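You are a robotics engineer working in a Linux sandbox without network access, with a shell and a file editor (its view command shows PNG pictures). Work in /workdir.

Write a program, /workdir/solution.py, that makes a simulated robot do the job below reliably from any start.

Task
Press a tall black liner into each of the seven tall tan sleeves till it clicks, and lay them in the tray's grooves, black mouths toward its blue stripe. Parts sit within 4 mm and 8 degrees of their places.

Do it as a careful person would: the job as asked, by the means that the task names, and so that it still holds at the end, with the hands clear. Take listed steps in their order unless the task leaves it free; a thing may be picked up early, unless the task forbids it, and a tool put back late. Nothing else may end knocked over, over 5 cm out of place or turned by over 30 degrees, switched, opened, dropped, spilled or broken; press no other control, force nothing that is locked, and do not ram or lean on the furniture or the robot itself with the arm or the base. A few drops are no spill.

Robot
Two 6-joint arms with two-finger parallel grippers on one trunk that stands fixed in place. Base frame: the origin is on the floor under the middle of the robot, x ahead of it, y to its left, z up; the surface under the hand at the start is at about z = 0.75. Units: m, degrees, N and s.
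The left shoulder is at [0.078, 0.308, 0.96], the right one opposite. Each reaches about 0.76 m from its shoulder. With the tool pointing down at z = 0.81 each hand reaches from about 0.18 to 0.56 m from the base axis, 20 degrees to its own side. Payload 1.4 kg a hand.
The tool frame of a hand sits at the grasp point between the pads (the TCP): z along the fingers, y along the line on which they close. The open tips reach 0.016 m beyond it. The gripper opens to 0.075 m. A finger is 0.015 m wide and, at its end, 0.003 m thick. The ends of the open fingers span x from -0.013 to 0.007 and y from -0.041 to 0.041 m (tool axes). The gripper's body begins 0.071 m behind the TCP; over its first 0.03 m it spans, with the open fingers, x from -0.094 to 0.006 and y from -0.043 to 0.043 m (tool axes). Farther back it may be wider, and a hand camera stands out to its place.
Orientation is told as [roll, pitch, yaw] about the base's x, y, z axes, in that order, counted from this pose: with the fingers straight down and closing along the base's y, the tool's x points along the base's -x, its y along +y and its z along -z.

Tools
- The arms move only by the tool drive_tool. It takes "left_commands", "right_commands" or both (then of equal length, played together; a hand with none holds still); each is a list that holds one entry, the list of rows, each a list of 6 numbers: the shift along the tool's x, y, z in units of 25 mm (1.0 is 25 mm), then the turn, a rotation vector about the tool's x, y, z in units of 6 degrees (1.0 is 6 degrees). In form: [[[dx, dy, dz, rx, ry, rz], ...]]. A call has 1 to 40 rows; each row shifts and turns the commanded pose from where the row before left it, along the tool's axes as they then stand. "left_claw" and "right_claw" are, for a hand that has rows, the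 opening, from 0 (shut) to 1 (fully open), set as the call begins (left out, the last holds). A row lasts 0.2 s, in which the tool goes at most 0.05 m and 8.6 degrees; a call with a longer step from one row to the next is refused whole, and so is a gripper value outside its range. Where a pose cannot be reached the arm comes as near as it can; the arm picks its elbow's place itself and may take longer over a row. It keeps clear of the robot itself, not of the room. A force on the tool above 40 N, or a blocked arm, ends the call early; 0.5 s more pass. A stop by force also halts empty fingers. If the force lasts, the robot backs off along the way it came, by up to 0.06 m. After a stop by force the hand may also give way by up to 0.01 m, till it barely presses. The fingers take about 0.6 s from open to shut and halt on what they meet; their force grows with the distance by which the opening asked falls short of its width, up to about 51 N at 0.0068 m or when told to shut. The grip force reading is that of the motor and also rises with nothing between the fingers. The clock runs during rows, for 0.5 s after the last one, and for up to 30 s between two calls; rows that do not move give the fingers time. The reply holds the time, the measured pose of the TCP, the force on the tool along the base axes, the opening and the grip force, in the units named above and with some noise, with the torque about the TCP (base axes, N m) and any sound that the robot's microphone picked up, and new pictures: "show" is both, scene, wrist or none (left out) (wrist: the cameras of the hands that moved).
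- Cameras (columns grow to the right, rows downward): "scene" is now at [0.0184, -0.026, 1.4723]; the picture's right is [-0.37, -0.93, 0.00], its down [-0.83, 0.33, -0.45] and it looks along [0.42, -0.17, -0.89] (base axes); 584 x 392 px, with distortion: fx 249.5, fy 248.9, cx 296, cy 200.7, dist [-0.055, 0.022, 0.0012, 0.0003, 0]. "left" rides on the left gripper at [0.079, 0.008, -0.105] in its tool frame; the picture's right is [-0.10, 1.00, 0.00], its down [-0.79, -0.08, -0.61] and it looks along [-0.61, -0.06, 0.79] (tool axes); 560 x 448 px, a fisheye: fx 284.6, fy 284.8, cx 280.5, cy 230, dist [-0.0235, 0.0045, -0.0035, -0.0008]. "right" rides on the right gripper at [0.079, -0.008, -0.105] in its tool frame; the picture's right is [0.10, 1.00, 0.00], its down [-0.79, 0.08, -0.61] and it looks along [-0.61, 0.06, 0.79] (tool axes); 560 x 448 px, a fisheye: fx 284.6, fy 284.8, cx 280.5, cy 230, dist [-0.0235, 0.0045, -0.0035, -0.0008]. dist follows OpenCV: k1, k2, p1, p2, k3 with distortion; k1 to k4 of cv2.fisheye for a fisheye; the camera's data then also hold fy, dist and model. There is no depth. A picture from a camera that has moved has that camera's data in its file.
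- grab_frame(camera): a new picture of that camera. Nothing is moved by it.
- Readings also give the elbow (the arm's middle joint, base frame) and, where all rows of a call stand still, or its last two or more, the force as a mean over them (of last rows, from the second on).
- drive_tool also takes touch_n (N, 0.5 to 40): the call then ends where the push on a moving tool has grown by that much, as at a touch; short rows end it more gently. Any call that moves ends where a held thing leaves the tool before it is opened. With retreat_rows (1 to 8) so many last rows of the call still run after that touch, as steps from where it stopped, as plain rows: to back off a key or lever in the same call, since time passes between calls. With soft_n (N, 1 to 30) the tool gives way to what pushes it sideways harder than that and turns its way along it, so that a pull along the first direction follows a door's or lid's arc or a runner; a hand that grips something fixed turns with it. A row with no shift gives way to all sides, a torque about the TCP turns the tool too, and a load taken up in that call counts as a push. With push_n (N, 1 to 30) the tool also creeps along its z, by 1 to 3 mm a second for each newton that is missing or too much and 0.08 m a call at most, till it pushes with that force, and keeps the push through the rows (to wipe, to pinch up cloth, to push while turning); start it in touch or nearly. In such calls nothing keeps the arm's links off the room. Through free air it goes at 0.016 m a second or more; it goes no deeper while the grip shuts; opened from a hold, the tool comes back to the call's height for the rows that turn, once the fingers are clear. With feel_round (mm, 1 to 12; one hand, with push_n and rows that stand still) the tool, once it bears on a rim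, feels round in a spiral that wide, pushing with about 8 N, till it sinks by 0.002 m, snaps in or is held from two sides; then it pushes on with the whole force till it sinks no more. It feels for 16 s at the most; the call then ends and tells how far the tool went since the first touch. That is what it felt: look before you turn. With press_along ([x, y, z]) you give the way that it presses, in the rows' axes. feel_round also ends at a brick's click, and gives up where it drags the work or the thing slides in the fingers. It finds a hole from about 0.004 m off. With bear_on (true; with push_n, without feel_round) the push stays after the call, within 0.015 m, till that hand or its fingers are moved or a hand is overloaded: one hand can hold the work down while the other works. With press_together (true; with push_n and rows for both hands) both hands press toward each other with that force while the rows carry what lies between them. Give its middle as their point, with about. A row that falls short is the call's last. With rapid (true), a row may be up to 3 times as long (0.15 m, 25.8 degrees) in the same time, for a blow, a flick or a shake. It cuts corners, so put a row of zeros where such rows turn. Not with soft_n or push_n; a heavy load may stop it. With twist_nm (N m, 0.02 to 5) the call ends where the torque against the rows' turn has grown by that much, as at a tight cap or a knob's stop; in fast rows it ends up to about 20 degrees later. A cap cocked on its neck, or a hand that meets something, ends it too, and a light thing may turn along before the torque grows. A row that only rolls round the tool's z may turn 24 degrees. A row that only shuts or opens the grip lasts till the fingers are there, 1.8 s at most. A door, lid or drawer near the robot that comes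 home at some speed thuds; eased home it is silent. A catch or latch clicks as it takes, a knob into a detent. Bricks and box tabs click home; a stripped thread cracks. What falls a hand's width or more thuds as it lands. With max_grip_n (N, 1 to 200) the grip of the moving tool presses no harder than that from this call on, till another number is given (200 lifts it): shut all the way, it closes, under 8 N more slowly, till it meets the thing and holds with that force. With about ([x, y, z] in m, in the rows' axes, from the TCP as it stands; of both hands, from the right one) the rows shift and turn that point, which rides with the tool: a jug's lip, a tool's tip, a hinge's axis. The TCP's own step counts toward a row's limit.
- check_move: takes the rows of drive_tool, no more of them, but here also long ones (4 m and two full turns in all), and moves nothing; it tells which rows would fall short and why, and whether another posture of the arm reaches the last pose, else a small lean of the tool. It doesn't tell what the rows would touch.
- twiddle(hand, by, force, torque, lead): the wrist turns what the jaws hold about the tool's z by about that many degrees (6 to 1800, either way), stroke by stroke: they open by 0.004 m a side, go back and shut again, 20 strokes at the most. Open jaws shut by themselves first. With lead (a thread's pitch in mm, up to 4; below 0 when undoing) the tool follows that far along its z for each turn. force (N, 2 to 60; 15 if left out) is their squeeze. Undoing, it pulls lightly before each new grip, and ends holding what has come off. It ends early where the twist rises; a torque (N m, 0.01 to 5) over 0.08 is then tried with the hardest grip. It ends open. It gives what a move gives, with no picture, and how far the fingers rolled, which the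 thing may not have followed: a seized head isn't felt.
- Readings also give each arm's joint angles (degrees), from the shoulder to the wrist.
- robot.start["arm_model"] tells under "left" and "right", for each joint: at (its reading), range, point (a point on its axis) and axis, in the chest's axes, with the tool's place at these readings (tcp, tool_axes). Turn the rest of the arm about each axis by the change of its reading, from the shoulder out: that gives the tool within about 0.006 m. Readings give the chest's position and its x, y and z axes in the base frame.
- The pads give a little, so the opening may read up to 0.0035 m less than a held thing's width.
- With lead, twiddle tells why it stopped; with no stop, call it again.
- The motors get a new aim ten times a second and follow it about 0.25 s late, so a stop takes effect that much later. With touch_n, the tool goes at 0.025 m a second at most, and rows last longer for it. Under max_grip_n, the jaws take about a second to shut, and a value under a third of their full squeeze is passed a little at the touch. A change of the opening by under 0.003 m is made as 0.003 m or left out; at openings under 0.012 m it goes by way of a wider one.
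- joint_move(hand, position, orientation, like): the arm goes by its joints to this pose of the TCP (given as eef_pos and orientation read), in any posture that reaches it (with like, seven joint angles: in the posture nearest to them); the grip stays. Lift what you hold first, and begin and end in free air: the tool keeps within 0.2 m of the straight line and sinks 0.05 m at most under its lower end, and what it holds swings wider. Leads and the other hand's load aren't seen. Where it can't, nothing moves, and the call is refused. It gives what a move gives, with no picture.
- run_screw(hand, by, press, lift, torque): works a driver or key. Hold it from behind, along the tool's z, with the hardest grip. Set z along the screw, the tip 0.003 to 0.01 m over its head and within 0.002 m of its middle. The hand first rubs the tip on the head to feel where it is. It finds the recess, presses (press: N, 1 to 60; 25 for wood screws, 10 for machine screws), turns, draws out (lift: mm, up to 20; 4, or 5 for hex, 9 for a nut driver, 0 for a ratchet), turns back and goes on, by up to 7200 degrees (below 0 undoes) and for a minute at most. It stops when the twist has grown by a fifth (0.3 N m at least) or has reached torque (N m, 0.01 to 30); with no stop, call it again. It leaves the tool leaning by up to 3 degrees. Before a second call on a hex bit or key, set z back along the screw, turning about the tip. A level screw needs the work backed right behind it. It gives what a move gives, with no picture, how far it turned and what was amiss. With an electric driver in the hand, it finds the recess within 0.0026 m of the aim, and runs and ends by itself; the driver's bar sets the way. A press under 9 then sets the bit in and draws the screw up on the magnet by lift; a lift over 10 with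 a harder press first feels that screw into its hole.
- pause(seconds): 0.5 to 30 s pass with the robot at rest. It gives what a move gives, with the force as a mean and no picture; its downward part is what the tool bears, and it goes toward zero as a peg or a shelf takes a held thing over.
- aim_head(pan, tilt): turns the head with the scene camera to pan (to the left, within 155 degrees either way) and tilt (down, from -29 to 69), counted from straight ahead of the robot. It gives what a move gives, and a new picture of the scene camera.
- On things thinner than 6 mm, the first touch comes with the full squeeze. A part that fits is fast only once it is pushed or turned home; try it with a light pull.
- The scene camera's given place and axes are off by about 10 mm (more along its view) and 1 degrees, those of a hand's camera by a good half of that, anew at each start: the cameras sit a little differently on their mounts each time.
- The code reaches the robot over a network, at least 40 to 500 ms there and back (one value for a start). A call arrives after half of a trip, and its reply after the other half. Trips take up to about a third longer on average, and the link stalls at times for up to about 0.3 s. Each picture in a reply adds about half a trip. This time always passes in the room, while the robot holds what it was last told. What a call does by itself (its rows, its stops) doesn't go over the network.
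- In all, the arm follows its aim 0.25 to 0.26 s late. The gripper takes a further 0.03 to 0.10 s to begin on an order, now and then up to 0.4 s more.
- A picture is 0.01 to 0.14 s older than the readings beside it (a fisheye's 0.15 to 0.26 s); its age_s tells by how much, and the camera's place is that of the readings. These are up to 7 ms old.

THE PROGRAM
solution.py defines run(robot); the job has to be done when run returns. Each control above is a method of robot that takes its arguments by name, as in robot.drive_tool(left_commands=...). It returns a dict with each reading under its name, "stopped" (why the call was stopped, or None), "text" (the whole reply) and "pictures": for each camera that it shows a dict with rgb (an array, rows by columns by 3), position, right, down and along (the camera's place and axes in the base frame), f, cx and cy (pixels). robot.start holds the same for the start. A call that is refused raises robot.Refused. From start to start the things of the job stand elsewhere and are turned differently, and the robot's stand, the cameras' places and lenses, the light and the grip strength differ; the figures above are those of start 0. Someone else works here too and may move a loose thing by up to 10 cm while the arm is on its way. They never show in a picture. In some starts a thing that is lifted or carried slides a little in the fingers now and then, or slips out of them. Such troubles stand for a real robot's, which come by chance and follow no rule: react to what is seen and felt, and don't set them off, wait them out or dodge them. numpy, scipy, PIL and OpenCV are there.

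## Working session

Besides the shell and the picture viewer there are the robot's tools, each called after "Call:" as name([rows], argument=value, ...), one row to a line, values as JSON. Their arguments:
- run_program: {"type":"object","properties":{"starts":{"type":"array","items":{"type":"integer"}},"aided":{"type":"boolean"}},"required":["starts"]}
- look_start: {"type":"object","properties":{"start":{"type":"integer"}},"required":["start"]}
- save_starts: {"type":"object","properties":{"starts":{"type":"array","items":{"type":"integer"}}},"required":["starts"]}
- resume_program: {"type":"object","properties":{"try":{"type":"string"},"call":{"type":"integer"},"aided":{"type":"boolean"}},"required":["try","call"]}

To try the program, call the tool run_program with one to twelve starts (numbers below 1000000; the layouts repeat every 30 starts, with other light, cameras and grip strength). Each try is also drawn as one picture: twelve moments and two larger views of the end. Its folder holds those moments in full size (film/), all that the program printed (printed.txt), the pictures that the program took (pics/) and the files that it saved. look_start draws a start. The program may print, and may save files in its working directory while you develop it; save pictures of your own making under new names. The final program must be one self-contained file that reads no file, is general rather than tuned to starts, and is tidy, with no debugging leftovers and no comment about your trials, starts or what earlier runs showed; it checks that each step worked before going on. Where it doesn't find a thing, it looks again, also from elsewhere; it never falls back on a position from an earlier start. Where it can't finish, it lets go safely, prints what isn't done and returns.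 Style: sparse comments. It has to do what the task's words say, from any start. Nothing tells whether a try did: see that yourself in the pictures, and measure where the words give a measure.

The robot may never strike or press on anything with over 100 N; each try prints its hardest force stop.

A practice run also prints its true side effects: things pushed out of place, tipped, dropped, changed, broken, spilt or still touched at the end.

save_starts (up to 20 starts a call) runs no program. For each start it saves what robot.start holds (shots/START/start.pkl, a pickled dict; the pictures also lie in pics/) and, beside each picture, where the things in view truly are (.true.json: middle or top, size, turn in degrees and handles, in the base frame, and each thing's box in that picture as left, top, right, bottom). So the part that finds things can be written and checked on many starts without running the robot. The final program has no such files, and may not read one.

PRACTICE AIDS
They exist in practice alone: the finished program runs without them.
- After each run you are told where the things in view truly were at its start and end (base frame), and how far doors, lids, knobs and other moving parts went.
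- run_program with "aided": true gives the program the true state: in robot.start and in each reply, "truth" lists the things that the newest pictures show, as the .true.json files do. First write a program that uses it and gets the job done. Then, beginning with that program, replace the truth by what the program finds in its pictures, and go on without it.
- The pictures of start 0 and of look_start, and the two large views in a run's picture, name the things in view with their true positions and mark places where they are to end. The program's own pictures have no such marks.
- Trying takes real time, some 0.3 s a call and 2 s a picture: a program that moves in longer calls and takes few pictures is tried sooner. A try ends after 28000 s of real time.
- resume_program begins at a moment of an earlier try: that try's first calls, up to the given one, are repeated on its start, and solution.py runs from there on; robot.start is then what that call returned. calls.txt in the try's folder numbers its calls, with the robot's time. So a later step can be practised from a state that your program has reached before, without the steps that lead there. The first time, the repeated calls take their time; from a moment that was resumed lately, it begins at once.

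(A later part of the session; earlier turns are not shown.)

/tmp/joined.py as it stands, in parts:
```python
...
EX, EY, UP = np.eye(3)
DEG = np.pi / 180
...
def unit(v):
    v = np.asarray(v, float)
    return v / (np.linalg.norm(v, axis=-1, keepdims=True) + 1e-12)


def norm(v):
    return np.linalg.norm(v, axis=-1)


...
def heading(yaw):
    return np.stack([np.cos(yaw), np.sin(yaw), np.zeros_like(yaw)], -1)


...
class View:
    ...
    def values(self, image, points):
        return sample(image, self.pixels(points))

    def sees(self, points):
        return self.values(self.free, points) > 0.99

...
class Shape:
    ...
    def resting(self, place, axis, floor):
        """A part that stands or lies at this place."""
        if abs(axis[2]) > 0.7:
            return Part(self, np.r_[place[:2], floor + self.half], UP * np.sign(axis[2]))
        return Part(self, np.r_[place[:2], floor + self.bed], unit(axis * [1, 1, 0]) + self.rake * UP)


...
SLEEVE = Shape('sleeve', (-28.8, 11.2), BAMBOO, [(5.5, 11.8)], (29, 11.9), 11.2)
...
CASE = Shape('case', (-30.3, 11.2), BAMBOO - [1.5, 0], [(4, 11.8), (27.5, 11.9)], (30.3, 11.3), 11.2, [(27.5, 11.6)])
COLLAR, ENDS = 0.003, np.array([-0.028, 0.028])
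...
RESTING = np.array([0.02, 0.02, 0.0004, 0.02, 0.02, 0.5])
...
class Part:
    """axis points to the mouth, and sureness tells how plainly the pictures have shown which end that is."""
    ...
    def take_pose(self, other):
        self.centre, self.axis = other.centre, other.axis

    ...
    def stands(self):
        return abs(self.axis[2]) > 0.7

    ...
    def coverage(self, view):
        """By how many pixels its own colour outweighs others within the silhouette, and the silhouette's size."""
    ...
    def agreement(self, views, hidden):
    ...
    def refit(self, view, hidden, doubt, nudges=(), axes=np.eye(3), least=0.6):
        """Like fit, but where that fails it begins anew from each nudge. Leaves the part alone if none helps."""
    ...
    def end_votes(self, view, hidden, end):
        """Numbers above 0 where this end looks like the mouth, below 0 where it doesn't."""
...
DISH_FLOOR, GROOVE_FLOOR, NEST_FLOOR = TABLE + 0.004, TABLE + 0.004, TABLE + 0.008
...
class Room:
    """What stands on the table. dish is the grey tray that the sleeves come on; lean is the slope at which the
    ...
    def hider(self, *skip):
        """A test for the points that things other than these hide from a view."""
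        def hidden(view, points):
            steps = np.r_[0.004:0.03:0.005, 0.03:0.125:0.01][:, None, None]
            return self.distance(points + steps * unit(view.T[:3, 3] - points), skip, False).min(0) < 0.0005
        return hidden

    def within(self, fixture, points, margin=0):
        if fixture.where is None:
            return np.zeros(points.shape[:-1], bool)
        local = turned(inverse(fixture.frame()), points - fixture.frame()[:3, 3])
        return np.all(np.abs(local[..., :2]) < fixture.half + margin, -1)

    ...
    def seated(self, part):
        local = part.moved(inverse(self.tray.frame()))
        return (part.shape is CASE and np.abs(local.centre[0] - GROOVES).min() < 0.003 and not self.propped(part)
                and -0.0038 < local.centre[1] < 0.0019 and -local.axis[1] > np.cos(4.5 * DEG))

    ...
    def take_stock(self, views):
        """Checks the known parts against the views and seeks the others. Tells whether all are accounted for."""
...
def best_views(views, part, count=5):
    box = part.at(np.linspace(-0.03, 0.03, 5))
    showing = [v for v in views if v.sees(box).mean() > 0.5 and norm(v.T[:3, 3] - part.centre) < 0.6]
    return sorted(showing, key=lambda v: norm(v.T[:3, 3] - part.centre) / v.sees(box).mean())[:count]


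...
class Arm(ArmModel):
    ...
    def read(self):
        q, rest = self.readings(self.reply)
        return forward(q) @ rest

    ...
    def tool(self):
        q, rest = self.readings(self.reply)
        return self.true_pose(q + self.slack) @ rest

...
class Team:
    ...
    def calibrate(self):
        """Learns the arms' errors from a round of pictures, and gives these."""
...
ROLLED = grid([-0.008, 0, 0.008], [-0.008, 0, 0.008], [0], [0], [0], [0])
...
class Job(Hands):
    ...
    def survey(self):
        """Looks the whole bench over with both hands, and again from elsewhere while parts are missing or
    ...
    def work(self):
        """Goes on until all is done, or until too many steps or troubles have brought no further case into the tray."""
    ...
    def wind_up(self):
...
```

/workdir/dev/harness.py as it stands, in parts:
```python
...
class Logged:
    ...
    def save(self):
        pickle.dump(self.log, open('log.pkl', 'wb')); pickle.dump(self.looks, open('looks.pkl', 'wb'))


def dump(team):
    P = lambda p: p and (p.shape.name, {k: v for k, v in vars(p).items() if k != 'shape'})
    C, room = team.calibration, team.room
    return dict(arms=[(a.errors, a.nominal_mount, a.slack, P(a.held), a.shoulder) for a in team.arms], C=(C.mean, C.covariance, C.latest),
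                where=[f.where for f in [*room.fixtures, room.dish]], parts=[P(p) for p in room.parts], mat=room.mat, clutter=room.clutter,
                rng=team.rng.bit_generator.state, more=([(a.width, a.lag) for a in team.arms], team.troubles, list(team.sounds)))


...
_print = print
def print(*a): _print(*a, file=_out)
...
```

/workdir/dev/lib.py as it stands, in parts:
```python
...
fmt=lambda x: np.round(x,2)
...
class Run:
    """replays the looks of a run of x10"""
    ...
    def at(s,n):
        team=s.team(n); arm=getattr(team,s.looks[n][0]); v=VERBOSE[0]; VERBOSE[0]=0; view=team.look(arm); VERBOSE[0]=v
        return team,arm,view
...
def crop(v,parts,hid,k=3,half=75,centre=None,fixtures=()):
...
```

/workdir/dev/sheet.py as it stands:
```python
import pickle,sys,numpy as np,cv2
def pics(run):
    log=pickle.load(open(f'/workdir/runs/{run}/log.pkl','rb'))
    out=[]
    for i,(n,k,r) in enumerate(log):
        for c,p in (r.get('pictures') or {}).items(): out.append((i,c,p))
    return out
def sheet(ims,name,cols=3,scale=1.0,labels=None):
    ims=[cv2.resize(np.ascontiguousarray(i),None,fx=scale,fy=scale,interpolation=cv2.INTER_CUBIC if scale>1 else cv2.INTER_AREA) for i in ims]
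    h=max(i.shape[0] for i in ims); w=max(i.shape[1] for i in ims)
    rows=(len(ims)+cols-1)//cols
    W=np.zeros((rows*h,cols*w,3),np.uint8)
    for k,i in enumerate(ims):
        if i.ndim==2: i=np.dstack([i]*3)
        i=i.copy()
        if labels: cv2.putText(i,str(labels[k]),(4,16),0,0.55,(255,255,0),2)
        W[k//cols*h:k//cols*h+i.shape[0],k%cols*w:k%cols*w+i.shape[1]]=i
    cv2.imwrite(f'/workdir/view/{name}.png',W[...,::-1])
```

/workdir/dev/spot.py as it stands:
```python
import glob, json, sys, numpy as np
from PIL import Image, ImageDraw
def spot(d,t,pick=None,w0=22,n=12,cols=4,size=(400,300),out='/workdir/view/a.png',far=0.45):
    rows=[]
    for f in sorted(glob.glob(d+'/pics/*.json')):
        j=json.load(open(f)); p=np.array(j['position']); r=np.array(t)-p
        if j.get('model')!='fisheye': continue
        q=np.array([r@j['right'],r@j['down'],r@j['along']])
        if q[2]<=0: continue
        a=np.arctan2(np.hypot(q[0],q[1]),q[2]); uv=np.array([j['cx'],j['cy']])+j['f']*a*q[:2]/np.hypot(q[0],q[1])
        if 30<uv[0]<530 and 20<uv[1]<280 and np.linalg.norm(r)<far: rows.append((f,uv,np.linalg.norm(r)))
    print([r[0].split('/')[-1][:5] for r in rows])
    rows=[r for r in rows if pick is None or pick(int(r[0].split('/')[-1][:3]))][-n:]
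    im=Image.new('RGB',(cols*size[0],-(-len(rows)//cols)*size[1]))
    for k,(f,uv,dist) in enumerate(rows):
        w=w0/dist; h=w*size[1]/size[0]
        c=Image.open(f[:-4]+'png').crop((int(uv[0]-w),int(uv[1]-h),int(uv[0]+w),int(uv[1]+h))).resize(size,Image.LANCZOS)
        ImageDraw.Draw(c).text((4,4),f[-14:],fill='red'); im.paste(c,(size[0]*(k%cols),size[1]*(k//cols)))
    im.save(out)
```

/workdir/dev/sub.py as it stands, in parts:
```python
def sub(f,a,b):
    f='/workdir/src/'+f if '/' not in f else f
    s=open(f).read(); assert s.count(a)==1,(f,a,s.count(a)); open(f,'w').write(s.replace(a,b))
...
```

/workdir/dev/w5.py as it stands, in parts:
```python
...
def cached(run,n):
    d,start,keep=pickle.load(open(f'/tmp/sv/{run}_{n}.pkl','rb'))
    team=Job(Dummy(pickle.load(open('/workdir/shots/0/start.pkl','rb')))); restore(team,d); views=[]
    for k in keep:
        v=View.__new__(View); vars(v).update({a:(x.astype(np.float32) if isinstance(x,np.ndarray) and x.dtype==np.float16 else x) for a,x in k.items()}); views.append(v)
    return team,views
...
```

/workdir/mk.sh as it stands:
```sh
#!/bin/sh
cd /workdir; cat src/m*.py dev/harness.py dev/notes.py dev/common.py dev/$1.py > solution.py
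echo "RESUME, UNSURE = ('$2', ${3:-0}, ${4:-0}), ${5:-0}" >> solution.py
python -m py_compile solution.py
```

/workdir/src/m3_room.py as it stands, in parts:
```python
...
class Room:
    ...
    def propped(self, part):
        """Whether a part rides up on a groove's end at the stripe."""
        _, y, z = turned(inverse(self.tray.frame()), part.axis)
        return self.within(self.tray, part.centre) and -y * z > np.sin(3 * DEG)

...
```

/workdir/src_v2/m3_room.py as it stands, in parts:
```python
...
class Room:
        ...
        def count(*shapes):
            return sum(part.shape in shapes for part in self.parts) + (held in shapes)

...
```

```bash
cd /workdir/dev && cat > _e.py <<'E'
from sub import *
sub('m3_room.py','np.sin(3 * DEG)','np.sin(3.5 * DEG)')
E
python _e.py; python - <<'E'
import glob,json,numpy as np
from PIL import Image, ImageDraw
fs=sorted(glob.glob('/workdir/runs/056_start12043/pics/*.json'))
J=[(int(f.split('/')[-1][:3]),f,json.load(open(f))) for f in fs if 'scene' not in f]
hi=[j['position'][2]>0.985 for _,_,j in J]
runs=[];k=0
while k<len(J):
    m=k
    while m<len(J) and J[m][0]-J[max(m-1,k)][0]<=4 and J[m][2]['position'][2]>0.93: m+=1
    if m-k>=6: runs.append((k,m)); k=m
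    else: k+=1
print([(J[a][0],J[b-1][0]) for a,b in runs])
print(' '.join(f"{n}{f.split('_')[-1][0]}" for n,f,j in J))
E
```

```text
[(0, 37), (225, 232), (271, 279), (529, 535), (599, 608), (657, 663), (736, 744)]
0l 0r 2r 3r 5r 6r 10r 11r 13r 14r 17l 19l 20l 22l 26l 27l 29l 33l 37r 44r 46r 47r 57r 58r 65r 68r 69r 78r 79r 97l 105l 108l 109l 115l 116l 123l 124l 125l 132l 134r 143r 146r 147r 156r 167r 168r 175r 177r 179r 187r 188r 203l 210l 212l 213l 220l 225r 226r 227r 229l 231l 232l 234r 241r 243r 244r 253r 254r 260r 261r 262r 269r 271r 272r 273r 275l 278l 279l 281r 288r 289r 290r 298r 299r 314r 320r 321r 323r 330r 331r 337r 338r 339r 348r 349r 355r 356r 357r 364r 367r 373r 375r 376r 384r 386r 397r 404r 405r 406r 414r 415r 421r 422r 423r 433r 434r 441r 442r 443r 449r 450r 457r 459r 461r 469r 470r 481r 487r 488r 490r 496r 497r 499l 506l 507l 508l 517l 520r 529r 530r 531r 533l 534l 535l 537r 544r 545r 546r 552r 554r 560r 562r 563r 572r 573r 585r 591r 592r 593r 599r 601r 602r 604r 606l 607l 608l 609l 615l 616l 617l 618l 625l 627r 635r 637r 638r 646r 647r 654r 657l 658l 659l 661l 662l 663l 666r 667r 673r 675r 681r 683r 685r 693r 694r 704r 710r 712r 713r 719r 720r 726r 728r 729r 736r 738r 739r 740r 742l 743l 744l
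```

```bash
cd /workdir/dev && python - <<'E'
import glob
from PIL import Image, ImageDraw
ns=[213,220,262,269,517,520,593,599,647,654,657,661]
im=Image.new('RGB',(4*400,3*290))
for k,n in enumerate(ns):
    f=glob.glob(f'/workdir/runs/056_start12043/pics/{n:03d}_*.png')[0]
    c=Image.open(f).crop((50,0,510,333)).resize((400,290),Image.LANCZOS); ImageDraw.Draw(c).text((4,4),f[-13:],fill='red'); im.paste(c,(400*(k%4),290*(k//4)))
im.save('/workdir/view/a.png')
E
```

```text
(no output)
```

View /workdir/view/a.png

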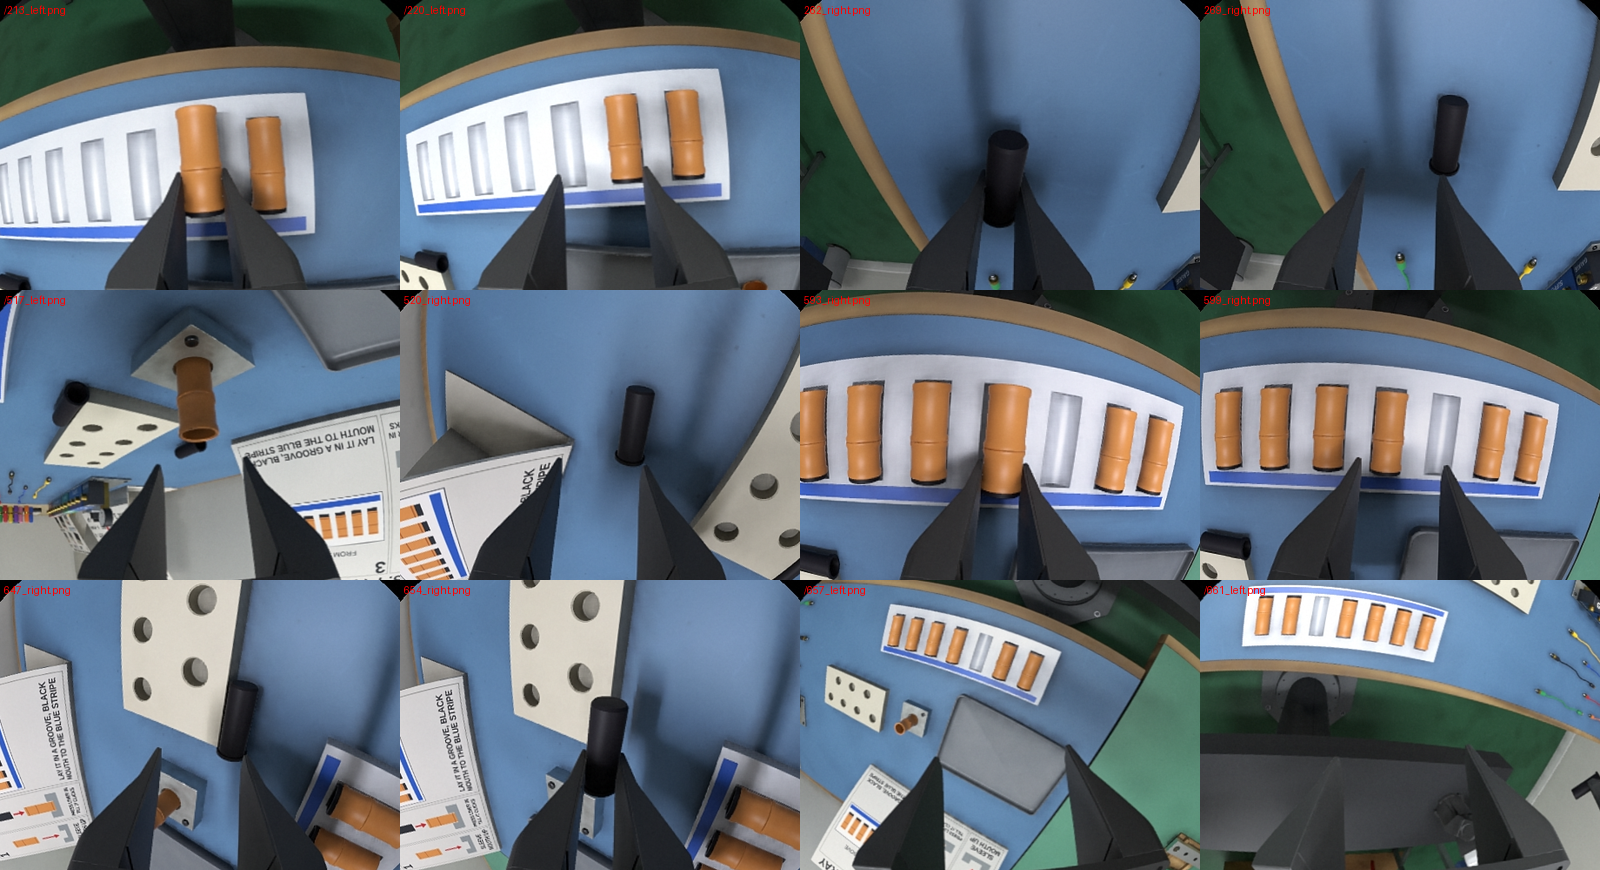

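Call:
save_starts(starts=[12031])

```text
shots/12031: start.pkl, pics/000_scene.true.json, pics/000_right.true.json, pics/000_left.true.json
```

```bash
cd /workdir && cat > dev/x14.py <<'E'


def run(robot):
    L = Logged(robot); L.start = pickle.load(open('/workdir/shots/12031/start.pkl', 'rb'))
    team = Job(L); team.sounds.extend(['snap'] * 7)
    for a in team.arms: a.reply = dict(robot.start, pictures={}); a.aim = a.read()
    room = team.room
    def tell():
        _print([(round(p.centre[1] * 1e3), round(p.axis[2] / DEG, 1), bool(room.seated(p))) for p in sorted(room.parts, key=lambda p: p.centre[1])])
    room.take_stock(team.calibrate()); tell()
    for _ in range(3):
        for p in room.parts:
            p.take_pose(CASE.resting(p.centre, p.axis, GROOVE_FLOOR))
        team.survey(); tell()
    team.work(); tell()
    team.wind_up()
    _print(open('out.txt').read()[-400:])
E
./mk.sh x14 none 0 0 0; tail -n 16 runs/056_start12031/calls.txt | tr '\n' ';'
```

```text
669 1485.6 s drive_tool;670 1486.6 s drive_tool;671 1487.6 s drive_tool;672 1488.6 s drive_tool;673 1489.7 s drive_tool;674 1490.9 s drive_tool;675 1492.2 s drive_tool;676 1493.9 s drive_tool;677 1496.5 s drive_tool;678 1498.8 s drive_tool;679 1501.1 s drive_tool;680 1504.5 s drive_tool;681 1508.0 s drive_tool;682 1511.7 s drive_tool;683 1513.4 s drive_tool;684 1519.2 s drive_tool;
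```

Call:
resume_program(try="056_start12031", call=684)

```text
start 12031: the program ran to its end; ended at 2560 s after 303 calls; force stops 0; side effects: none; picture: runs/058_start12031/film.png
truly, at the start (base frame, m): striped grooved tray middle [0.284, -0.041, 0.756], turned -87.0 degrees; tall tan sleeve middle [0.496, 0.133, 0.783], turned -87.0 degrees; tall tan sleeve middle [0.502, 0.079, 0.783], turned -87.0 degrees; tall tan sleeve middle [0.5, 0.025, 0.783], turned -87.0 degrees; tall tan sleeve middle [0.506, -0.029, 0.783], turned -87.0 degrees; tall tan sleeve middle [0.428, -0.032, 0.783], turned -87.0 degrees; tall tan sleeve middle [0.425, 0.112, 0.766], turned -78.0 degrees; tall tan sleeve middle [0.428, 0.047, 0.766], turned -93.0 degrees; tall black liner middle [0.493, -0.476, 0.761], turned -33.0 degrees; tall black liner middle [0.523, -0.178, 0.761], turned 51.0 degrees; tall black liner middle [0.31, -0.458, 0.761], turned -110.0 degrees; tall black liner middle [0.54, -0.383, 0.761], turned 94.0 degrees; tall black liner middle [0.241, -0.256, 0.761], turned -6.0 degrees; tall black liner middle [0.381, -0.494, 0.761], turned 70.0 degrees; tall black liner middle [0.319, -0.322, 0.761], turned -105.0 degrees; liner rack middle [0.44, -0.325, 0.758], turned -90.0 degrees
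truly, at the end (base frame, m): striped grooved tray middle [0.283, -0.046, 0.756], turned -87.0 degrees; tall tan sleeve middle [0.288, -0.135, 0.766], turned -87.0 degrees; tall tan sleeve middle [0.281, -0.002, 0.766], turned 93.0 degrees; tall tan sleeve middle [0.278, 0.041, 0.766], turned 93.0 degrees; tall tan sleeve middle [0.277, 0.085, 0.766], turned -87.0 degrees; tall tan sleeve middle [0.292, -0.179, 0.766], turned -87.0 degrees; tall tan sleeve middle [0.286, -0.091, 0.766], turned -87.0 degrees; tall tan sleeve middle [0.283, -0.047, 0.766], turned 93.0 degrees; tall black liner middle [0.273, 0.085, 0.766], turned -87.0 degrees; tall black liner middle [0.274, 0.041, 0.766], turned 93.0 degrees; tall black liner middle [0.288, -0.179, 0.766], turned -87.0 degrees; tall black liner middle [0.281, -0.091, 0.766], turned 93.0 degrees; tall black liner middle [0.278, -0.047, 0.766], turned -87.0 degrees; tall black liner middle [0.277, -0.002, 0.766], turned 93.0 degrees; tall black liner middle [0.283, -0.135, 0.766], turned 93.0 degrees; green hose plug middle [0.235, -0.574, 0.756], turned -178.0 degrees
[(-181, np.float64(0.1), False), (-137, np.float64(-0.2), False), (-93, np.float64(5.7), False), (-50, np.float64(0.3), False), (-6, np.float64(-0.4), False), (38, np.float64(0.0), False), (82, np.float64(-0.5), False)]
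[(-692, np.float64(2.0), False), (-180, np.float64(-0.1), False), (-137, np.float64(0.1), False), (-93, np.float64(5.5), False), (-49, np.float64(-0.5), False), (-5, np.float64(0.0), False), (38, np.float64(-0.4), False), (82, np.float64(-0.4), False)]
[(-692, np.float64(0.0), False), (-181, np.float64(-0.1), False), (-137, np.float64(-0.2), False), (-93, np.float64(5.4), False), (-49, np.float64(-0.2), False), (-5, np.float64(-0.3), False), (38, np.float64(-0.4), False), (82, np.float64(-0.2), False)]
[(-692, np.float64(0.0), False), (-181, np.float64(-0.1), False), (-137, np.float64(-0.0), False), (-93, np.float64(5.6), False), (-50, np.float64(-0.1), False), (-6, np.float64(-0.1), False), (38, np.float64(0.5), False), (82, np.float64(-0.0), False)]
[(-183, np.float64(-0.0), True), (-139, np.float64(-0.2), True), (-95, np.float64(-0.0), True), (-51, np.float64(-0.2), True), (-7, np.float64(-0.2), True), (36, np.float64(-0.3), True), (80, np.float64(-0.3), True)]
[-0.02, 0.0, -0.02, -0.1, -0.03, 0.01] 
[298] look right {0: 81, 1: 112, 2: 32} [0.06, -0.0, -0.01, -0.01, -0.02, -0.11] 
[300] look left {0: 216, 1: 105, 2: 23} [-0.06, 0.0, 0.0, -0.1, 0.08, -0.06] 
[301] look left {0: 208, 1: 112, 2: 32} [-0.01, -0.03, -0.02, -0.05, -0.11, 0.07] 
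[302] look left {0: 216, 1: 142, 2: 32} [-0.01, -0.06, -0.03, 0.13, -0.08, -0.05] 
All 7 cases lie in their grooves.
```

```bash
cd /workdir && cat src/m*.py > solution.py && python -m py_compile solution.py && diff /tmp/solution_055.py solution.py; grep -v '\] look ' runs/058_start12031/out.txt | cut -c1-170 | head -70
```

```text
855c855
< GROOVES, GROOVE_MIDDLE = 0.044 * np.arange(-3, 4), -0.001
---
> GROOVES, GROOVE_MIDDLE = 0.044 * np.arange(-3, 4), -0.0005
962a963,967
>     def propped(self, part):
>         """Whether a part rides up on a groove's end at the stripe."""
>         _, y, z = turned(inverse(self.tray.frame()), part.axis)
>         return self.within(self.tray, part.centre) and -y * z > np.sin(3.5 * DEG)
> 
965,966c970,971
<         return (part.shape is CASE and np.abs(local.centre[0] - GROOVES).min() < 0.003
<                 and abs(local.centre[1] - GROOVE_MIDDLE) < 0.0028 and -local.axis[1] > np.cos(4.5 * DEG))
---
>         return (part.shape is CASE and np.abs(local.centre[0] - GROOVES).min() < 0.003 and not self.propped(part)
>                 and -0.0038 < local.centre[1] < 0.0019 and -local.axis[1] > np.cos(4.5 * DEG))
1040c1045
<         if flat_share > share - 0.07:
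---
>         if flat_share > share - 0.07 and not self.propped(part):
1888c1893,1894
<         """Looks the whole bench over with both hands, and again from elsewhere while parts are missing."""
---
>         """Looks the whole bench over with both hands, and again from elsewhere while parts are missing or
>         too few pictures show how those in the tray lie."""
1899c1905
<             if room.take_stock(views):
---
>             if room.take_stock(views) and all(len(best_views(views, p)) > 2 for p in room.parts if room.seated(p)):
[117] fetch right sleeve [290.25, -136.49, 765.75] [-1.0, -0.03, 0.0] grip [-0.98, -0.0, 0.17] [15.45, 0.0, 2.74] 0.02 [29.33, 33.58, 22.83, 42.38, 6.18, 29.56]
[119] confirmed case [0.89, 0.91] [-1.24, -0.75, 0.0] 3.71 1.67
[119] fetch right sleeve [285.26, -4.51, 765.61] [-1.0, -0.04, -0.0] grip [-0.98, -0.0, 0.17] [15.45, 0.0, 2.74] 0.02 [45.92, 46.23, -0.62, 51.45, 8.63, 45.9]
[120] confirmed sleeve [0.83, 0.88] [0.68, -0.38, 0.0] 2.36 2.36
[121] over [-0.13, -0.69, -0.74]
[124] down [-0.53, 0.57, 0.59]
[125] closed 22.7
[126] held 0.44 [0.6, 0.44] [-5.53, 0.0, 14.5] [0.98, -0.0, 0.18] 3.03
[126] deliver mat [264.0, -464.0, 761.5] [0.17, 0.98, 0.0] [-50.59, 27.96, 34.02, 34.59, 8.98, 51.46]
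[127] held 0.5 [0.6, 0.5] [-5.53, 0.0, 14.5] [0.98, -0.0, 0.18] 3.69
[128] held 0.5 [0.6, 0.5] [-5.53, 0.0, 14.5] [0.98, -0.0, 0.18] 4.36
[133] down [-1.57, 1.16, -1.85]
[136] confirmed sleeve [1.0, 0.77] [0.77, -4.37, -0.06] 4.36 4.72
[136] fetch right sleeve [294.25, -180.2, 765.66] [-1.0, -0.03, -0.0] grip [-0.98, -0.0, 0.17] [15.45, 0.0, 2.74] 0.02 [22.24, 31.19, 27.22, 40.9, 4.92, 22.44]
[137] confirmed case [0.89, 0.91] [-0.92, -0.71, -0.05] 4.7 1.67
[137] fetch right case [287.36, -91.88, 769.4] [-1.0, -0.03, 0.09] grip [-0.98, -0.0, 0.17] [11.95, 0.0, 11.74] 0.02 [35.22, 39.66, 13.97, 49.35, 10.06, 35.06]
[138] confirmed case [1.0, 0.92] [-0.0, -0.76, 0.03] 5.65 6.32
[139] over [-0.57, -0.91, -0.38]
[142] down [0.09, 0.4, 0.58]
[143] closed 22.7
[144] held 0.43 [0.56, 1.0] [-14.42, -0.03, 8.62] [0.99, 0.01, 0.17] 6.98
[144] deliver tray [288.38, -93.02, 771.0] [-1.0, -0.04, 0.0] [36.65, 35.02, 19.88, 43.04, 7.02, 36.34]
[145] held 1.0 [0.56, 1.0] [-14.42, -0.03, 8.62] [0.99, 0.01, 0.17] 7.65
[146] held 1.0 [0.56, 1.0] [-14.42, -0.03, 8.62] [0.99, 0.01, 0.17] 8.32
[149] down [-0.41, -0.25, 1.16]
[152] confirmed case [0.89, 0.97] [-0.69, 0.06, 0.18] 8.32 8.98
[152] fetch left sleeve [283.21, 83.15, 765.6] [-1.0, -0.03, -0.0] grip [-0.98, -0.0, 0.17] [15.45, 0.0, 2.74] 0.02 [-34.9, 37.54, 15.72, 47.57, -6.99, -38.15]
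[154] confirmed case [0.89, 0.94] [-0.66, -0.15, -0.03] 2.27 1.15
[154] fetch left sleeve [283.38, 38.4, 765.63] [-1.0, -0.04, 0.0] grip [-0.98, -0.0, 0.17] [15.45, 0.0, 2.74] 0.02 [-40.09, 42.3, 7.01, 51.23, -8.12, -43.63]
[155] confirmed sleeve [0.83, 0.92] [1.17, 0.09, -0.05] 0.96 0.96
[156] over [-0.91, 0.03, 0.05]
[159] down [0.11, 0.42, 0.51]
[160] closed 22.7
[161] held 0.53 [0.57, 0.53] [-5.14, 0.0, 14.37] [0.99, -0.0, 0.17] 1.63
[161] deliver mat [372.0, 232.0, 761.5] [-0.94, -0.34, 0.0] [-5.36, 41.93, 9.79, 50.68, -4.7, -26.86]
[162] held 0.53 [0.57, 0.53] [-5.14, 0.0, 14.37] [0.99, -0.0, 0.17] 2.29
[163] held 0.53 [0.57, 0.53] [-5.14, 0.0, 14.37] [0.99, -0.0, 0.17] 2.96
[168] down [-0.95, -0.14, -0.69]
[171] confirmed sleeve [1.0, 0.8] [1.74, -0.57, -0.14] 2.96 2.96
[171] fetch right sleeve [286.17, -49.38, 765.63] [-1.0, -0.04, -0.0] grip [-0.98, -0.0, 0.17] [15.45, 0.0, 2.74] 0.02 [41.15, 40.89, 9.49, 47.33, 7.96, 41.1]
[173] confirmed case [0.89, 0.91] [-0.65, -0.37, -0.0] 1.51 1.05
[173] fetch right sleeve [264.77, -468.37, 761.44] [0.17, 0.98, 0.0] grip [-0.71, -0.0, -0.71] [9.76, 0.0, 26.25] 0.02 [-14.77, 17.38, 56.85, 10.32, -43.79, 85.44]
[174] confirmed case [1.0, 0.91] [1.96, 2.16, 0.2] 4.72 1.67
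[174] fetch right case [266.72, -466.21, 761.64] [0.19, 0.98, -0.0] grip [-0.94, -0.0, 0.34] [11.9, 0.0, 0.12] 0.02 [-54.42, 35.84, 26.17, 42.08, 15.65, 47.19]
[175] confirmed case [1.0, 1.0] [-1.9, 0.15, 0.21] 1.67 2.33
[176] over [0.69, -0.51, 0.4]
[179] down [1.24, -0.69, -0.1]
[180] closed 22.7
[181] held 1.0 [0.67, 1.0] [-3.84, 0.0, 10.73] [0.94, -0.0, 0.35] 3.0
[181] deliver tray [284.73, -5.58, 771.0] [-1.0, -0.04, 0.0] [43.26, 54.24, -11.91, 63.16, 14.84, 41.79]
[182] held 0.71 [0.67, 0.71] [-3.84, 0.0, 10.73] [0.94, -0.0, 0.35] 3.67
[183] held 0.5 [0.67, 0.5] [-3.84, 0.0, 10.73] [0.94, -0.0, 0.35] 4.33
[186] down [-0.32, -0.45, 0.92]
[189] confirmed case [0.86, 0.94] [-0.02, -0.33, 0.14] 4.33 5.0
[189] fetch right sleeve [373.74, 231.43, 761.36] [-0.94, -0.34, 0.01] grip [-0.71, -0.0, -0.71] [9.76, 0.0, 26.25] 0.02 [67.92, 63.6, -27.68, 19.34, -29.73, 40.94]
[190] confirmed sleeve [1.0, 0.61] [4.13, 2.6, 0.19] 2.96 3.63
[191] over [0.58, 2.53, 3.13]
[196] down [-0.16, -1.07, -1.6]
[197] closed 22.4
[198] held 0.23 [0.59, 0.23] [-9.92, 0.0, 25.68] [0.7, -0.0, -0.71] 4.29
the sleeve slid in the fingers
[198] deliver mat [264.0, -464.0, 779.0] [0.0, 0.0, 1.0] [-5.32, 36.45, 35.4, 40.28, -39.11, -54.7]
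[200] held 0.08 [0.59, 0.08] [-9.92, 0.0, 25.68] [0.7, 0.0, -0.71] 4.96
[201] held 0.15 [0.59, 0.15] [-9.92, -0.0, 25.68] [0.7, 0.0, -0.71] 5.63
[204] down [1.49, 0.61, 1.15]
[207] not confirmed [1.0, 0.4] [-915.22998046875, 1257.0]
the sleeve did not stay where it was put; looking again
[215] fetch right sleeve [264.06, -461.49, 779.2] [-0.0, 0.01, 1.0] grip [-0.5, -0.0, -0.87] [7.56, 0.0, 20.11] 0.02 [-10.39, 26.36, 41.82, 32.25, -27.77, -65.1]
[217] not confirmed [1.0, 0.0] [-1141.0, 1142.0]
the sleeve is not where it was; looking again
```

```bash
cd /workdir/dev && grep surveyed ../runs/058_start12031/out.txt | cut -c1-260 | head -3; cat > w8.py <<'E'
from lib import *
d='/workdir/runs/058_start12031'
class R2(Run):
    def __init__(s):
        s.dir=d; s.start=12031; s.log=pickle.load(open(d+'/log.pkl','rb')) if glob.glob(d+'/log.pkl') else None
print(sorted(f.split('/')[-1] for f in glob.glob(d+'/*'))[:12])
E
OMP_NUM_THREADS=1 python w8.py; python -c "
from spot import *
import glob
" ; cat notes.py | head -50
```

```text
['calls.txt', 'film', 'film.png', 'out.txt', 'pics', 'printed.txt', 'solution.py']


def _wrap(cls, name):
    def deco(f):
        old = getattr(cls, name)
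        setattr(cls, name, lambda *a, **k: f(old, *a, **k))
    return deco

@_wrap(Team, 'look')
def _(old, self, arm):
    view = old(self, arm)
    note('look', arm.side, {self.room.fixtures.index(f): int(m[0].sum()) for f, m in view.marks.items()}, view.slack / DEG, 'changed' * len(view.changed))
    return view

@_wrap(Hands, 'confirm')
def _(old, self, part, view):
    before, sure = part.centre, part.sureness
    found = old(self, part, view); hidden = self.room.hider(part)
    if found: note('confirmed', part.shape.name, part.agreement([view], hidden), (part.centre - before) * 1e3, float(sure), float(part.sureness))
    else: note('not confirmed', part.agreement([view], hidden), part.coverage(view))
    return found

@_wrap(Hands, 'watch')
def _(old, self, arm, view, just):
    share = arm.held.moved(view.tool).agreement([view], self.room.hider())[1]
    try: old(self, arm, view, just)
    finally: note('held', share, arm.held.moved(view.tool).agreement([view], self.room.hider()), arm.held.centre * 1e3, arm.held.axis, float(arm.held.sureness))

@_wrap(Arm, 'expect')
def _(old, self, T, tol):
    what = {0.011: 'down', 0.012: 'over', 0.006: 'entry0', 0.022: 'arrived', 0.009: 'near'}[tol]
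    if what not in ('arrived', 'near') or norm(self.off(T)) > tol / 2: note(what, self.off(T) * 1e3)
    old(self, T, tol)

@_wrap(Arm, 'call')
def _(old, self, rows, claw=None, **k):
    old(self, rows, claw, **k)
    if 'max_grip_n' in k: note('closed', self.opening() * 1e3)

@_wrap(Planner, 'choose')
def _(old, self, parts, places):
    plan = old(self, parts, places)
    note('fetch', plan[0].side, plan[1].shape.name, plan[1].centre * 1e3, plan[1].axis, 'grip', plan[2][:3, 2], plan[2][:3, 3] * 1e3, plan[4], plan[0].joints_for(plan[3])[0] / DEG)
    return plan

def _delivering(old, self, arm, place, T):
    note('deliver', 'tray' if place.fixture is self.room.tray else 'nest' if place.depth else 'mat', place.part().centre * 1e3, place.part().axis, arm.joints_for(T)[0] / DEG)
    r = old(self, arm, place, T)
    if place.depth: note('entered', r, (arm.held.moved(arm.tool()).at(-arm.held.shape.half) - place.part().at(place.depth - arm.held.shape.half)) * 1e3)
    return r
```

```bash
cd /workdir/dev && cat > w9.py <<'E'
from w5 import *
import collections
idx=pickle.load(open(f'/tmp/sv/index{sys.argv[1]}.idx','rb')); groups=collections.defaultdict(list)
for run,g,i,tilt in idx: groups[run,g[0]].append(i)
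Room.find_dish=Room.chart=lambda *a:None
tally=collections.Counter()
for (run,n),ii in list(groups.items())[::int(sys.argv[2])]:
    team,views=cached(run,n); room=team.room; gone=[room.parts[i] for i in ii]; before=list(room.parts)
    room.parts=[p for p in room.parts if p not in gone]
    room.take_stock(views)
    for g in gone:
        p=min(room.parts,key=lambda p:norm(p.centre-g.centre),default=None)
        tally['missed' if p is None or norm(p.centre-g.centre)>0.008 else p.shape.name+(' reversed' if p.axis@g.axis<0 else '')]+=1
    for p in room.parts:
        if min(norm(p.centre-b.centre) for b in before)>0.02:
            ch=best_views(views,p); print(run,n,'new',p.shape.name,fmt(p.centre*1e3),fmt(p.axis),len(ch),fmt(p.agreement(ch,room.hider(p))),[round(c/s,2) for c,s in (p.coverage(v) for v in ch)])
print(dict(tally))
E
export OMP_NUM_THREADS=1; time (python w9.py a 1 > /tmp/a.txt 2>&1 & sleep 2; python w9.py b 1 > /tmp/b.txt 2>&1; wait); cut -c1-200 /tmp/a.txt /tmp/b.txt | tail -n 40
```

```text
033_start3011 687 new liner [130.36 406.68 760.5 ] [ 0.01 -1.    0.04] 1 [0.64 0.78] [np.float32(0.79)]
039_start4027 659 new liner [ 286.   -296.42  760.34] [ 0.69 -0.73  0.03] 2 [1. 1.] [np.float32(0.56), np.float32(0.63)]
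039_start5032 604 new liner [ 362.28 -234.1   760.42] [-0.09  0.99  0.06] 4 [1.   0.93] [np.float32(0.69), np.float32(0.81), np.float32(0.63), np.float32(0.43)]
{'sleeve': 127, 'sleeve reversed': 93}
052_start8077 329 new sleeve [ 371.04 -342.6   761.94] [-0.94 -0.33  0.  ] 5 [1.   0.89] [np.float32(0.8), np.float32(0.84), np.float32(0.88), np.float32(0.82), np.float32(0.73)]
052_start8077 374 new sleeve [432.51 106.39 783.04] [0.   0.01 1.  ] 4 [1. 1.] [np.float32(0.92), np.float32(0.93), np.float32(0.86), np.float32(0.87)]
052_start9010 455 new sleeve [584.17 128.25 783.59] [-0.01 -0.    1.  ] 5 [1.   0.99] [np.float32(0.94), np.float32(0.84), np.float32(0.83), np.float32(0.74), np.float32(0.5)]
052_start9010 455 new liner [ 133.87 -449.47  760.5 ] [0.04 1.   0.03] 1 [0.5  0.79] [np.float32(0.96)]
052_start9079 132 new liner [378.89 302.95 760.51] [-0.5   0.86  0.04] 2 [1.   0.98] [np.float32(0.61), np.float32(0.64)]
052_start9079 132 new liner [ 118.51 -430.96  760.75] [0.03 1.   0.02] 3 [0.5  0.86] [np.float32(1.0), np.float32(0.82), np.float32(1.0)]
052_start9079 151 new liner [396.61 283.48 760.42] [-0.47  0.88  0.04] 3 [1.   0.96] [np.float32(0.6), np.float32(0.47), np.float32(0.5)]
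052_start9079 613 new sleeve [525.29 209.54 766.08] [-0.98 -0.2   0.02] 4 [1.   0.99] [np.float32(0.92), np.float32(0.9), np.float32(0.89), np.float32(0.84)]
052_start9079 649 new sleeve [ 701.64 -116.61  761.54] [0.4  0.92 0.01] 2 [1.   0.95] [np.float32(0.88), np.float32(0.67)]
052_start9093 513 new liner [ 280.15 -442.06  760.38] [-0.91 -0.42  0.04] 3 [1.   0.87] [np.float32(0.77), np.float32(0.75), np.float32(0.8)]
052_start9115 231 new case [ 312.8  -230.75  761.54] [-0.18  0.98 -0.02] 3 [1.   0.95] [np.float32(0.82), np.float32(0.66), np.float32(0.54)]
054_start9002 116 new sleeve [492.67 180.34 783.45] [ 0. -0.  1.] 4 [1.   0.98] [np.float32(0.87), np.float32(0.81), np.float32(0.79), np.float32(0.77)]
054_start9002 116 new sleeve [422.05 205.96 766.44] [-0.99  0.11 -0.  ] 4 [1.   0.92] [np.float32(0.94), np.float32(0.88), np.float32(0.91), np.float32(0.88)]
054_start9002 155 new sleeve [314.04 248.37 769.26] [-0.18 -0.95  0.27] 4 [1.   0.95] [np.float32(0.89), np.float32(0.76), np.float32(0.78), np.float32(0.76)]
054_start9002 563 new sleeve [421.9  206.01 766.11] [-0.99  0.1  -0.  ] 2 [1.   0.91] [np.float32(0.91), np.float32(0.9)]
054_start9002 563 new liner [124.15 407.21 760.5 ] [ 0.03 -1.    0.04] 1 [0.5  0.79] [np.float32(0.77)]
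054_start9005 152 new liner [ 544.63 -160.43  760.66] [-0.82  0.57  0.05] 3 [1.   0.94] [np.float32(0.69), np.float32(0.64), np.float32(0.36)]
054_start9005 427 new sleeve [547.97 178.65 783.19] [-0.    0.01  1.  ] 2 [0.96 0.94] [np.float32(0.74), np.float32(0.66)]
054_start9005 427 new sleeve [480.08 271.13 771.32] [-0.98 -0.13  0.12] 2 [1.   0.91] [np.float32(0.9), np.float32(0.85)]
054_start9005 427 new sleeve [477.2  207.45 771.67] [-0.98  0.12  0.18] 2 [1.   0.88] [np.float32(0.92), np.float32(0.86)]
054_start9008 500 new liner [ 349.98 -145.62  760.56] [0.18 0.98 0.06] 5 [1. 1.] [np.float32(0.83), np.float32(0.78), np.float32(0.8), np.float32(0.41), np.float32(0.14)]
054_start9008 644 new liner [311.39 221.25 760.63] [-0.17  0.99  0.01] 5 [1.   0.84] [np.float32(0.48), np.float32(0.55), np.float32(0.68), np.float32(0.32), np.float32(0.4)]
054_start9021 147 new liner [ 390.03 -314.26  760.27] [ 0.34 -0.94  0.01] 4 [1.   0.91] [np.float32(0.81), np.float32(0.59), np.float32(0.57), np.float32(0.26)]
054_start9021 336 new liner [577.85 290.16 760.49] [-0.99  0.1   0.04] 2 [0.54 0.79] [np.float32(-0.4), np.float32(-0.23)]
054_start9021 578 new liner [ 310.97 -183.72  760.6 ] [-0.17  0.98  0.05] 4 [1.   0.88] [np.float32(0.71), np.float32(0.73), np.float32(0.37), np.float32(0.28)]
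054_start9021 690 new liner [ 316.53 -188.5   760.25] [-0.16 -0.99  0.04] 3 [1. 1.] [np.float32(0.83), np.float32(0.85), np.float32(0.67)]
054_start9026 166 new case [324.6  152.42 761.74] [0.09 1.   0.  ] 4 [1.  0.8] [np.float32(0.82), np.float32(0.59), np.float32(0.72), np.float32(0.79)]
054_start9026 176 new sleeve [324.46 151.02 761.45] [ 0.08  1.   -0.  ] 3 [1.   0.88] [np.float32(0.86), np.float32(0.79), np.float32(0.6)]
054_start9026 411 new sleeve [464.65 127.74 766.35] [-0.99 -0.14  0.  ] 5 [1.   0.82] [np.float32(0.92), np.float32(0.83), np.float32(0.9), np.float32(0.94), np.float32(0.87)]
054_start9026 516 new sleeve [ 364.3  -401.21  761.53] [ 0.31 -0.95  0.  ] 1 [1. 1.] [np.float32(0.8)]
054_start9026 820 new case [ 380.73 -210.75  770.61] [-0.93  0.25  0.27] 4 [1.   0.95] [np.float32(0.83), np.float32(0.86), np.float32(0.8), np.float32(0.72)]
{'sleeve': 212, 'sleeve reversed': 128, 'case': 3}
real	2m22.789s
user	3m2.288s
sys	0m3.760s
```

```bash
cd /workdir/dev && cat > w10.py <<'E'
# close views of lying cases (in the tray) and lying bare sleeves, as at the hover before a pick
from lib import *
import re
out=[]
for d in sys.argv[2:]:
    R=Run(d.split('/')[-1]); text=open(R.dir+'/out.txt').read(); count={}
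    for n,kind in re.findall(r'\[(\d+)\] confirmed (case|sleeve)',text):
        n=int(n)
        if n not in R.looks: continue
        team=R.team(n); arm=getattr(team,R.looks[n][0]); tip=arm.tool()[:3,3]
        part=min(team.room.parts,key=lambda p:norm(p.centre-tip))
        if part.stands() or part.shape.name!=kind or count.get(kind,0)>=5: continue
        count[kind]=count.get(kind,0)+1
        team,arm,v=R.at(n); room=team.room; part=min(room.parts,key=lambda p:norm(p.centre-tip)); hid=room.hider(part)
        s=Part(SLEEVE,part.at(-COLLAR/2*(part.shape is CASE)),part.axis); s.refit(v,hid,RESTING,ROLLED)
        row=[]
        for end in (1,-1):
            ax=end*s.axis; face=s.centre+0.029*ax; to=unit(v.T[:3,3]-face); side=unit(np.cross(ax,to)); back=np.cross(side,ax)
            ring=0.011*heading(np.arange(-1,2)*np.pi/5)@np.array([back,side,UP])
            P=[s.centre+a*ax+ring for a in np.arange(0.028,0.0351,0.001)]
            prof=[v.values(v.black,p).mean() if v.sees(p).all() else np.nan for p in P]
            votes=list(Part(CASE,s.centre+COLLAR/2*ax,ax).end_votes(v,hid,1))
            row.append((ax@to,np.mean(votes or [0]),len(votes),np.array(prof)))
        out.append((R.dir[-14:],n,kind,bool(room.within(room.tray,s.centre)),row))
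pickle.dump(out,open(f'/tmp/sv/close{sys.argv[1]}.idx','wb'))
E
export OMP_NUM_THREADS=1; (python w10.py a ../runs/039_* ../runs/043_* & sleep 2; python w10.py b ../runs/051_* ../runs/042_* ../runs/054_*; wait); cat > w11.py <<'E'
import pickle,numpy as np
np.set_printoptions(suppress=True,precision=2,linewidth=200)
o=sum((pickle.load(open(f'/tmp/sv/close{k}.idx','rb')) for k in 'ab'),[])
for kind in('case','sleeve'):
    r=[x for x in o if x[2]==kind]; m=np.array([x[4][0][1] for x in r]); c=np.array([x[4][1][1] for x in r])
    print(kind,len(r),'mouth vote>0.3',(m>0.3).sum(),'other end>0.3',(c>0.3).sum(),'no vote',sum(x[4][0][2]==0 for x in r))
    for e,nm in((0,'mouth'),(1,'closed')):
        P=np.array([x[4][e][3] for x in r if -0.3<x[4][e][0]<0.3]); 
        if len(P): print('  ',nm,len(P),'profile 10/50/90',*np.nanpercentile(P,[10,50,90],axis=0),sep='\n     ')
for x in [x for x in o if x[2]=='case' and x[4][0][1]<=0.3][:14]: print(x[0],x[1],x[3],'facing %.2f vote %.2f n %d'%x[4][0][:3],x[4][0][3],'| other %.2f %.2f'%x[4][1][:2])
E
python w11.py
```

```text
case 145 mouth vote>0.3 75 other end>0.3 8 no vote 12
  
     mouth
     121
     profile 10/50/90
     [0.   0.   0.02 0.85 0.28 0.   0.   0.  ]
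     [0.   0.   0.1  0.96 0.95 0.41 0.01 0.  ]
     [0.   0.   0.3  1.   1.   1.   0.7  0.16]
  
     closed
     75
     profile 10/50/90
     [0. 0. 0. 0. 0. 0. 0. 0.]
     [0. 0. 0. 0. 0. 0. 0. 0.]
     [0.   0.   0.27 0.15 0.   0.   0.   0.  ]
sleeve 61 mouth vote>0.3 0 other end>0.3 0 no vote 1
/039_start4027 102 True facing 0.06 vote 0.00 n 0 [0.   0.11 0.95 1.   0.77 0.85 0.5  0.  ] | other -0.35 0.00
/039_start5007 167 True facing -0.17 vote 0.18 n 1 [0.   0.   0.07 0.97 0.72 0.02 0.   0.  ] | other -0.13 0.00
/039_start5007 240 True facing -0.12 vote 0.26 n 1 [0.   0.   0.12 0.96 0.39 0.   0.   0.  ] | other -0.17 0.00
/039_start5007 399 True facing -0.17 vote 0.20 n 1 [0.   0.   0.13 0.96 0.74 0.01 0.   0.  ] | other -0.13 0.00
/039_start5009 181 False facing 0.05 vote -0.51 n 1 [0.   0.   0.03 0.9  0.92 0.39 0.   0.  ] | other -0.35 0.00
/039_start5011 104 True facing 0.07 vote -0.20 n 1 [0.   0.   0.07 0.8  1.   1.   1.   0.41] | other -0.35 0.00
/039_start5011 179 False facing 0.05 vote -0.40 n 1 [0.   0.   0.04 0.88 0.99 0.59 0.16 0.03] | other -0.35 0.00
/039_start5012 92 False facing 0.04 vote 0.25 n 1 [0.   0.   0.14 0.99 1.   0.93 0.43 0.13] | other -0.32 0.00
/039_start5012 108 True facing 0.05 vote -0.28 n 1 [0.   0.   0.07 0.89 1.   1.   0.9  0.11] | other -0.33 0.00
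/039_start5032 87 False facing 0.06 vote -0.02 n 1 [0.   0.   0.05 0.86 1.   0.61 0.   0.  ] | other -0.35 0.00
/039_start5032 101 True facing 0.06 vote 0.07 n 1 [0.   0.   0.05 0.86 1.   1.   0.86 0.  ] | other -0.35 0.00
/039_start5032 175 False facing 0.05 vote 0.15 n 1 [0.   0.   0.09 0.87 0.99 0.6  0.   0.  ] | other -0.34 0.00
/043_start3010 173 True facing 0.83 vote 0.00 n 0 [0.   0.   0.   0.11 0.64 1.   1.   1.  ] | other -0.91 0.00
/043_start3010 243 True facing 0.80 vote 0.00 n 0 [0.   0.   0.   0.38 0.89 1.   1.   1.  ] | other -0.89 0.00
```

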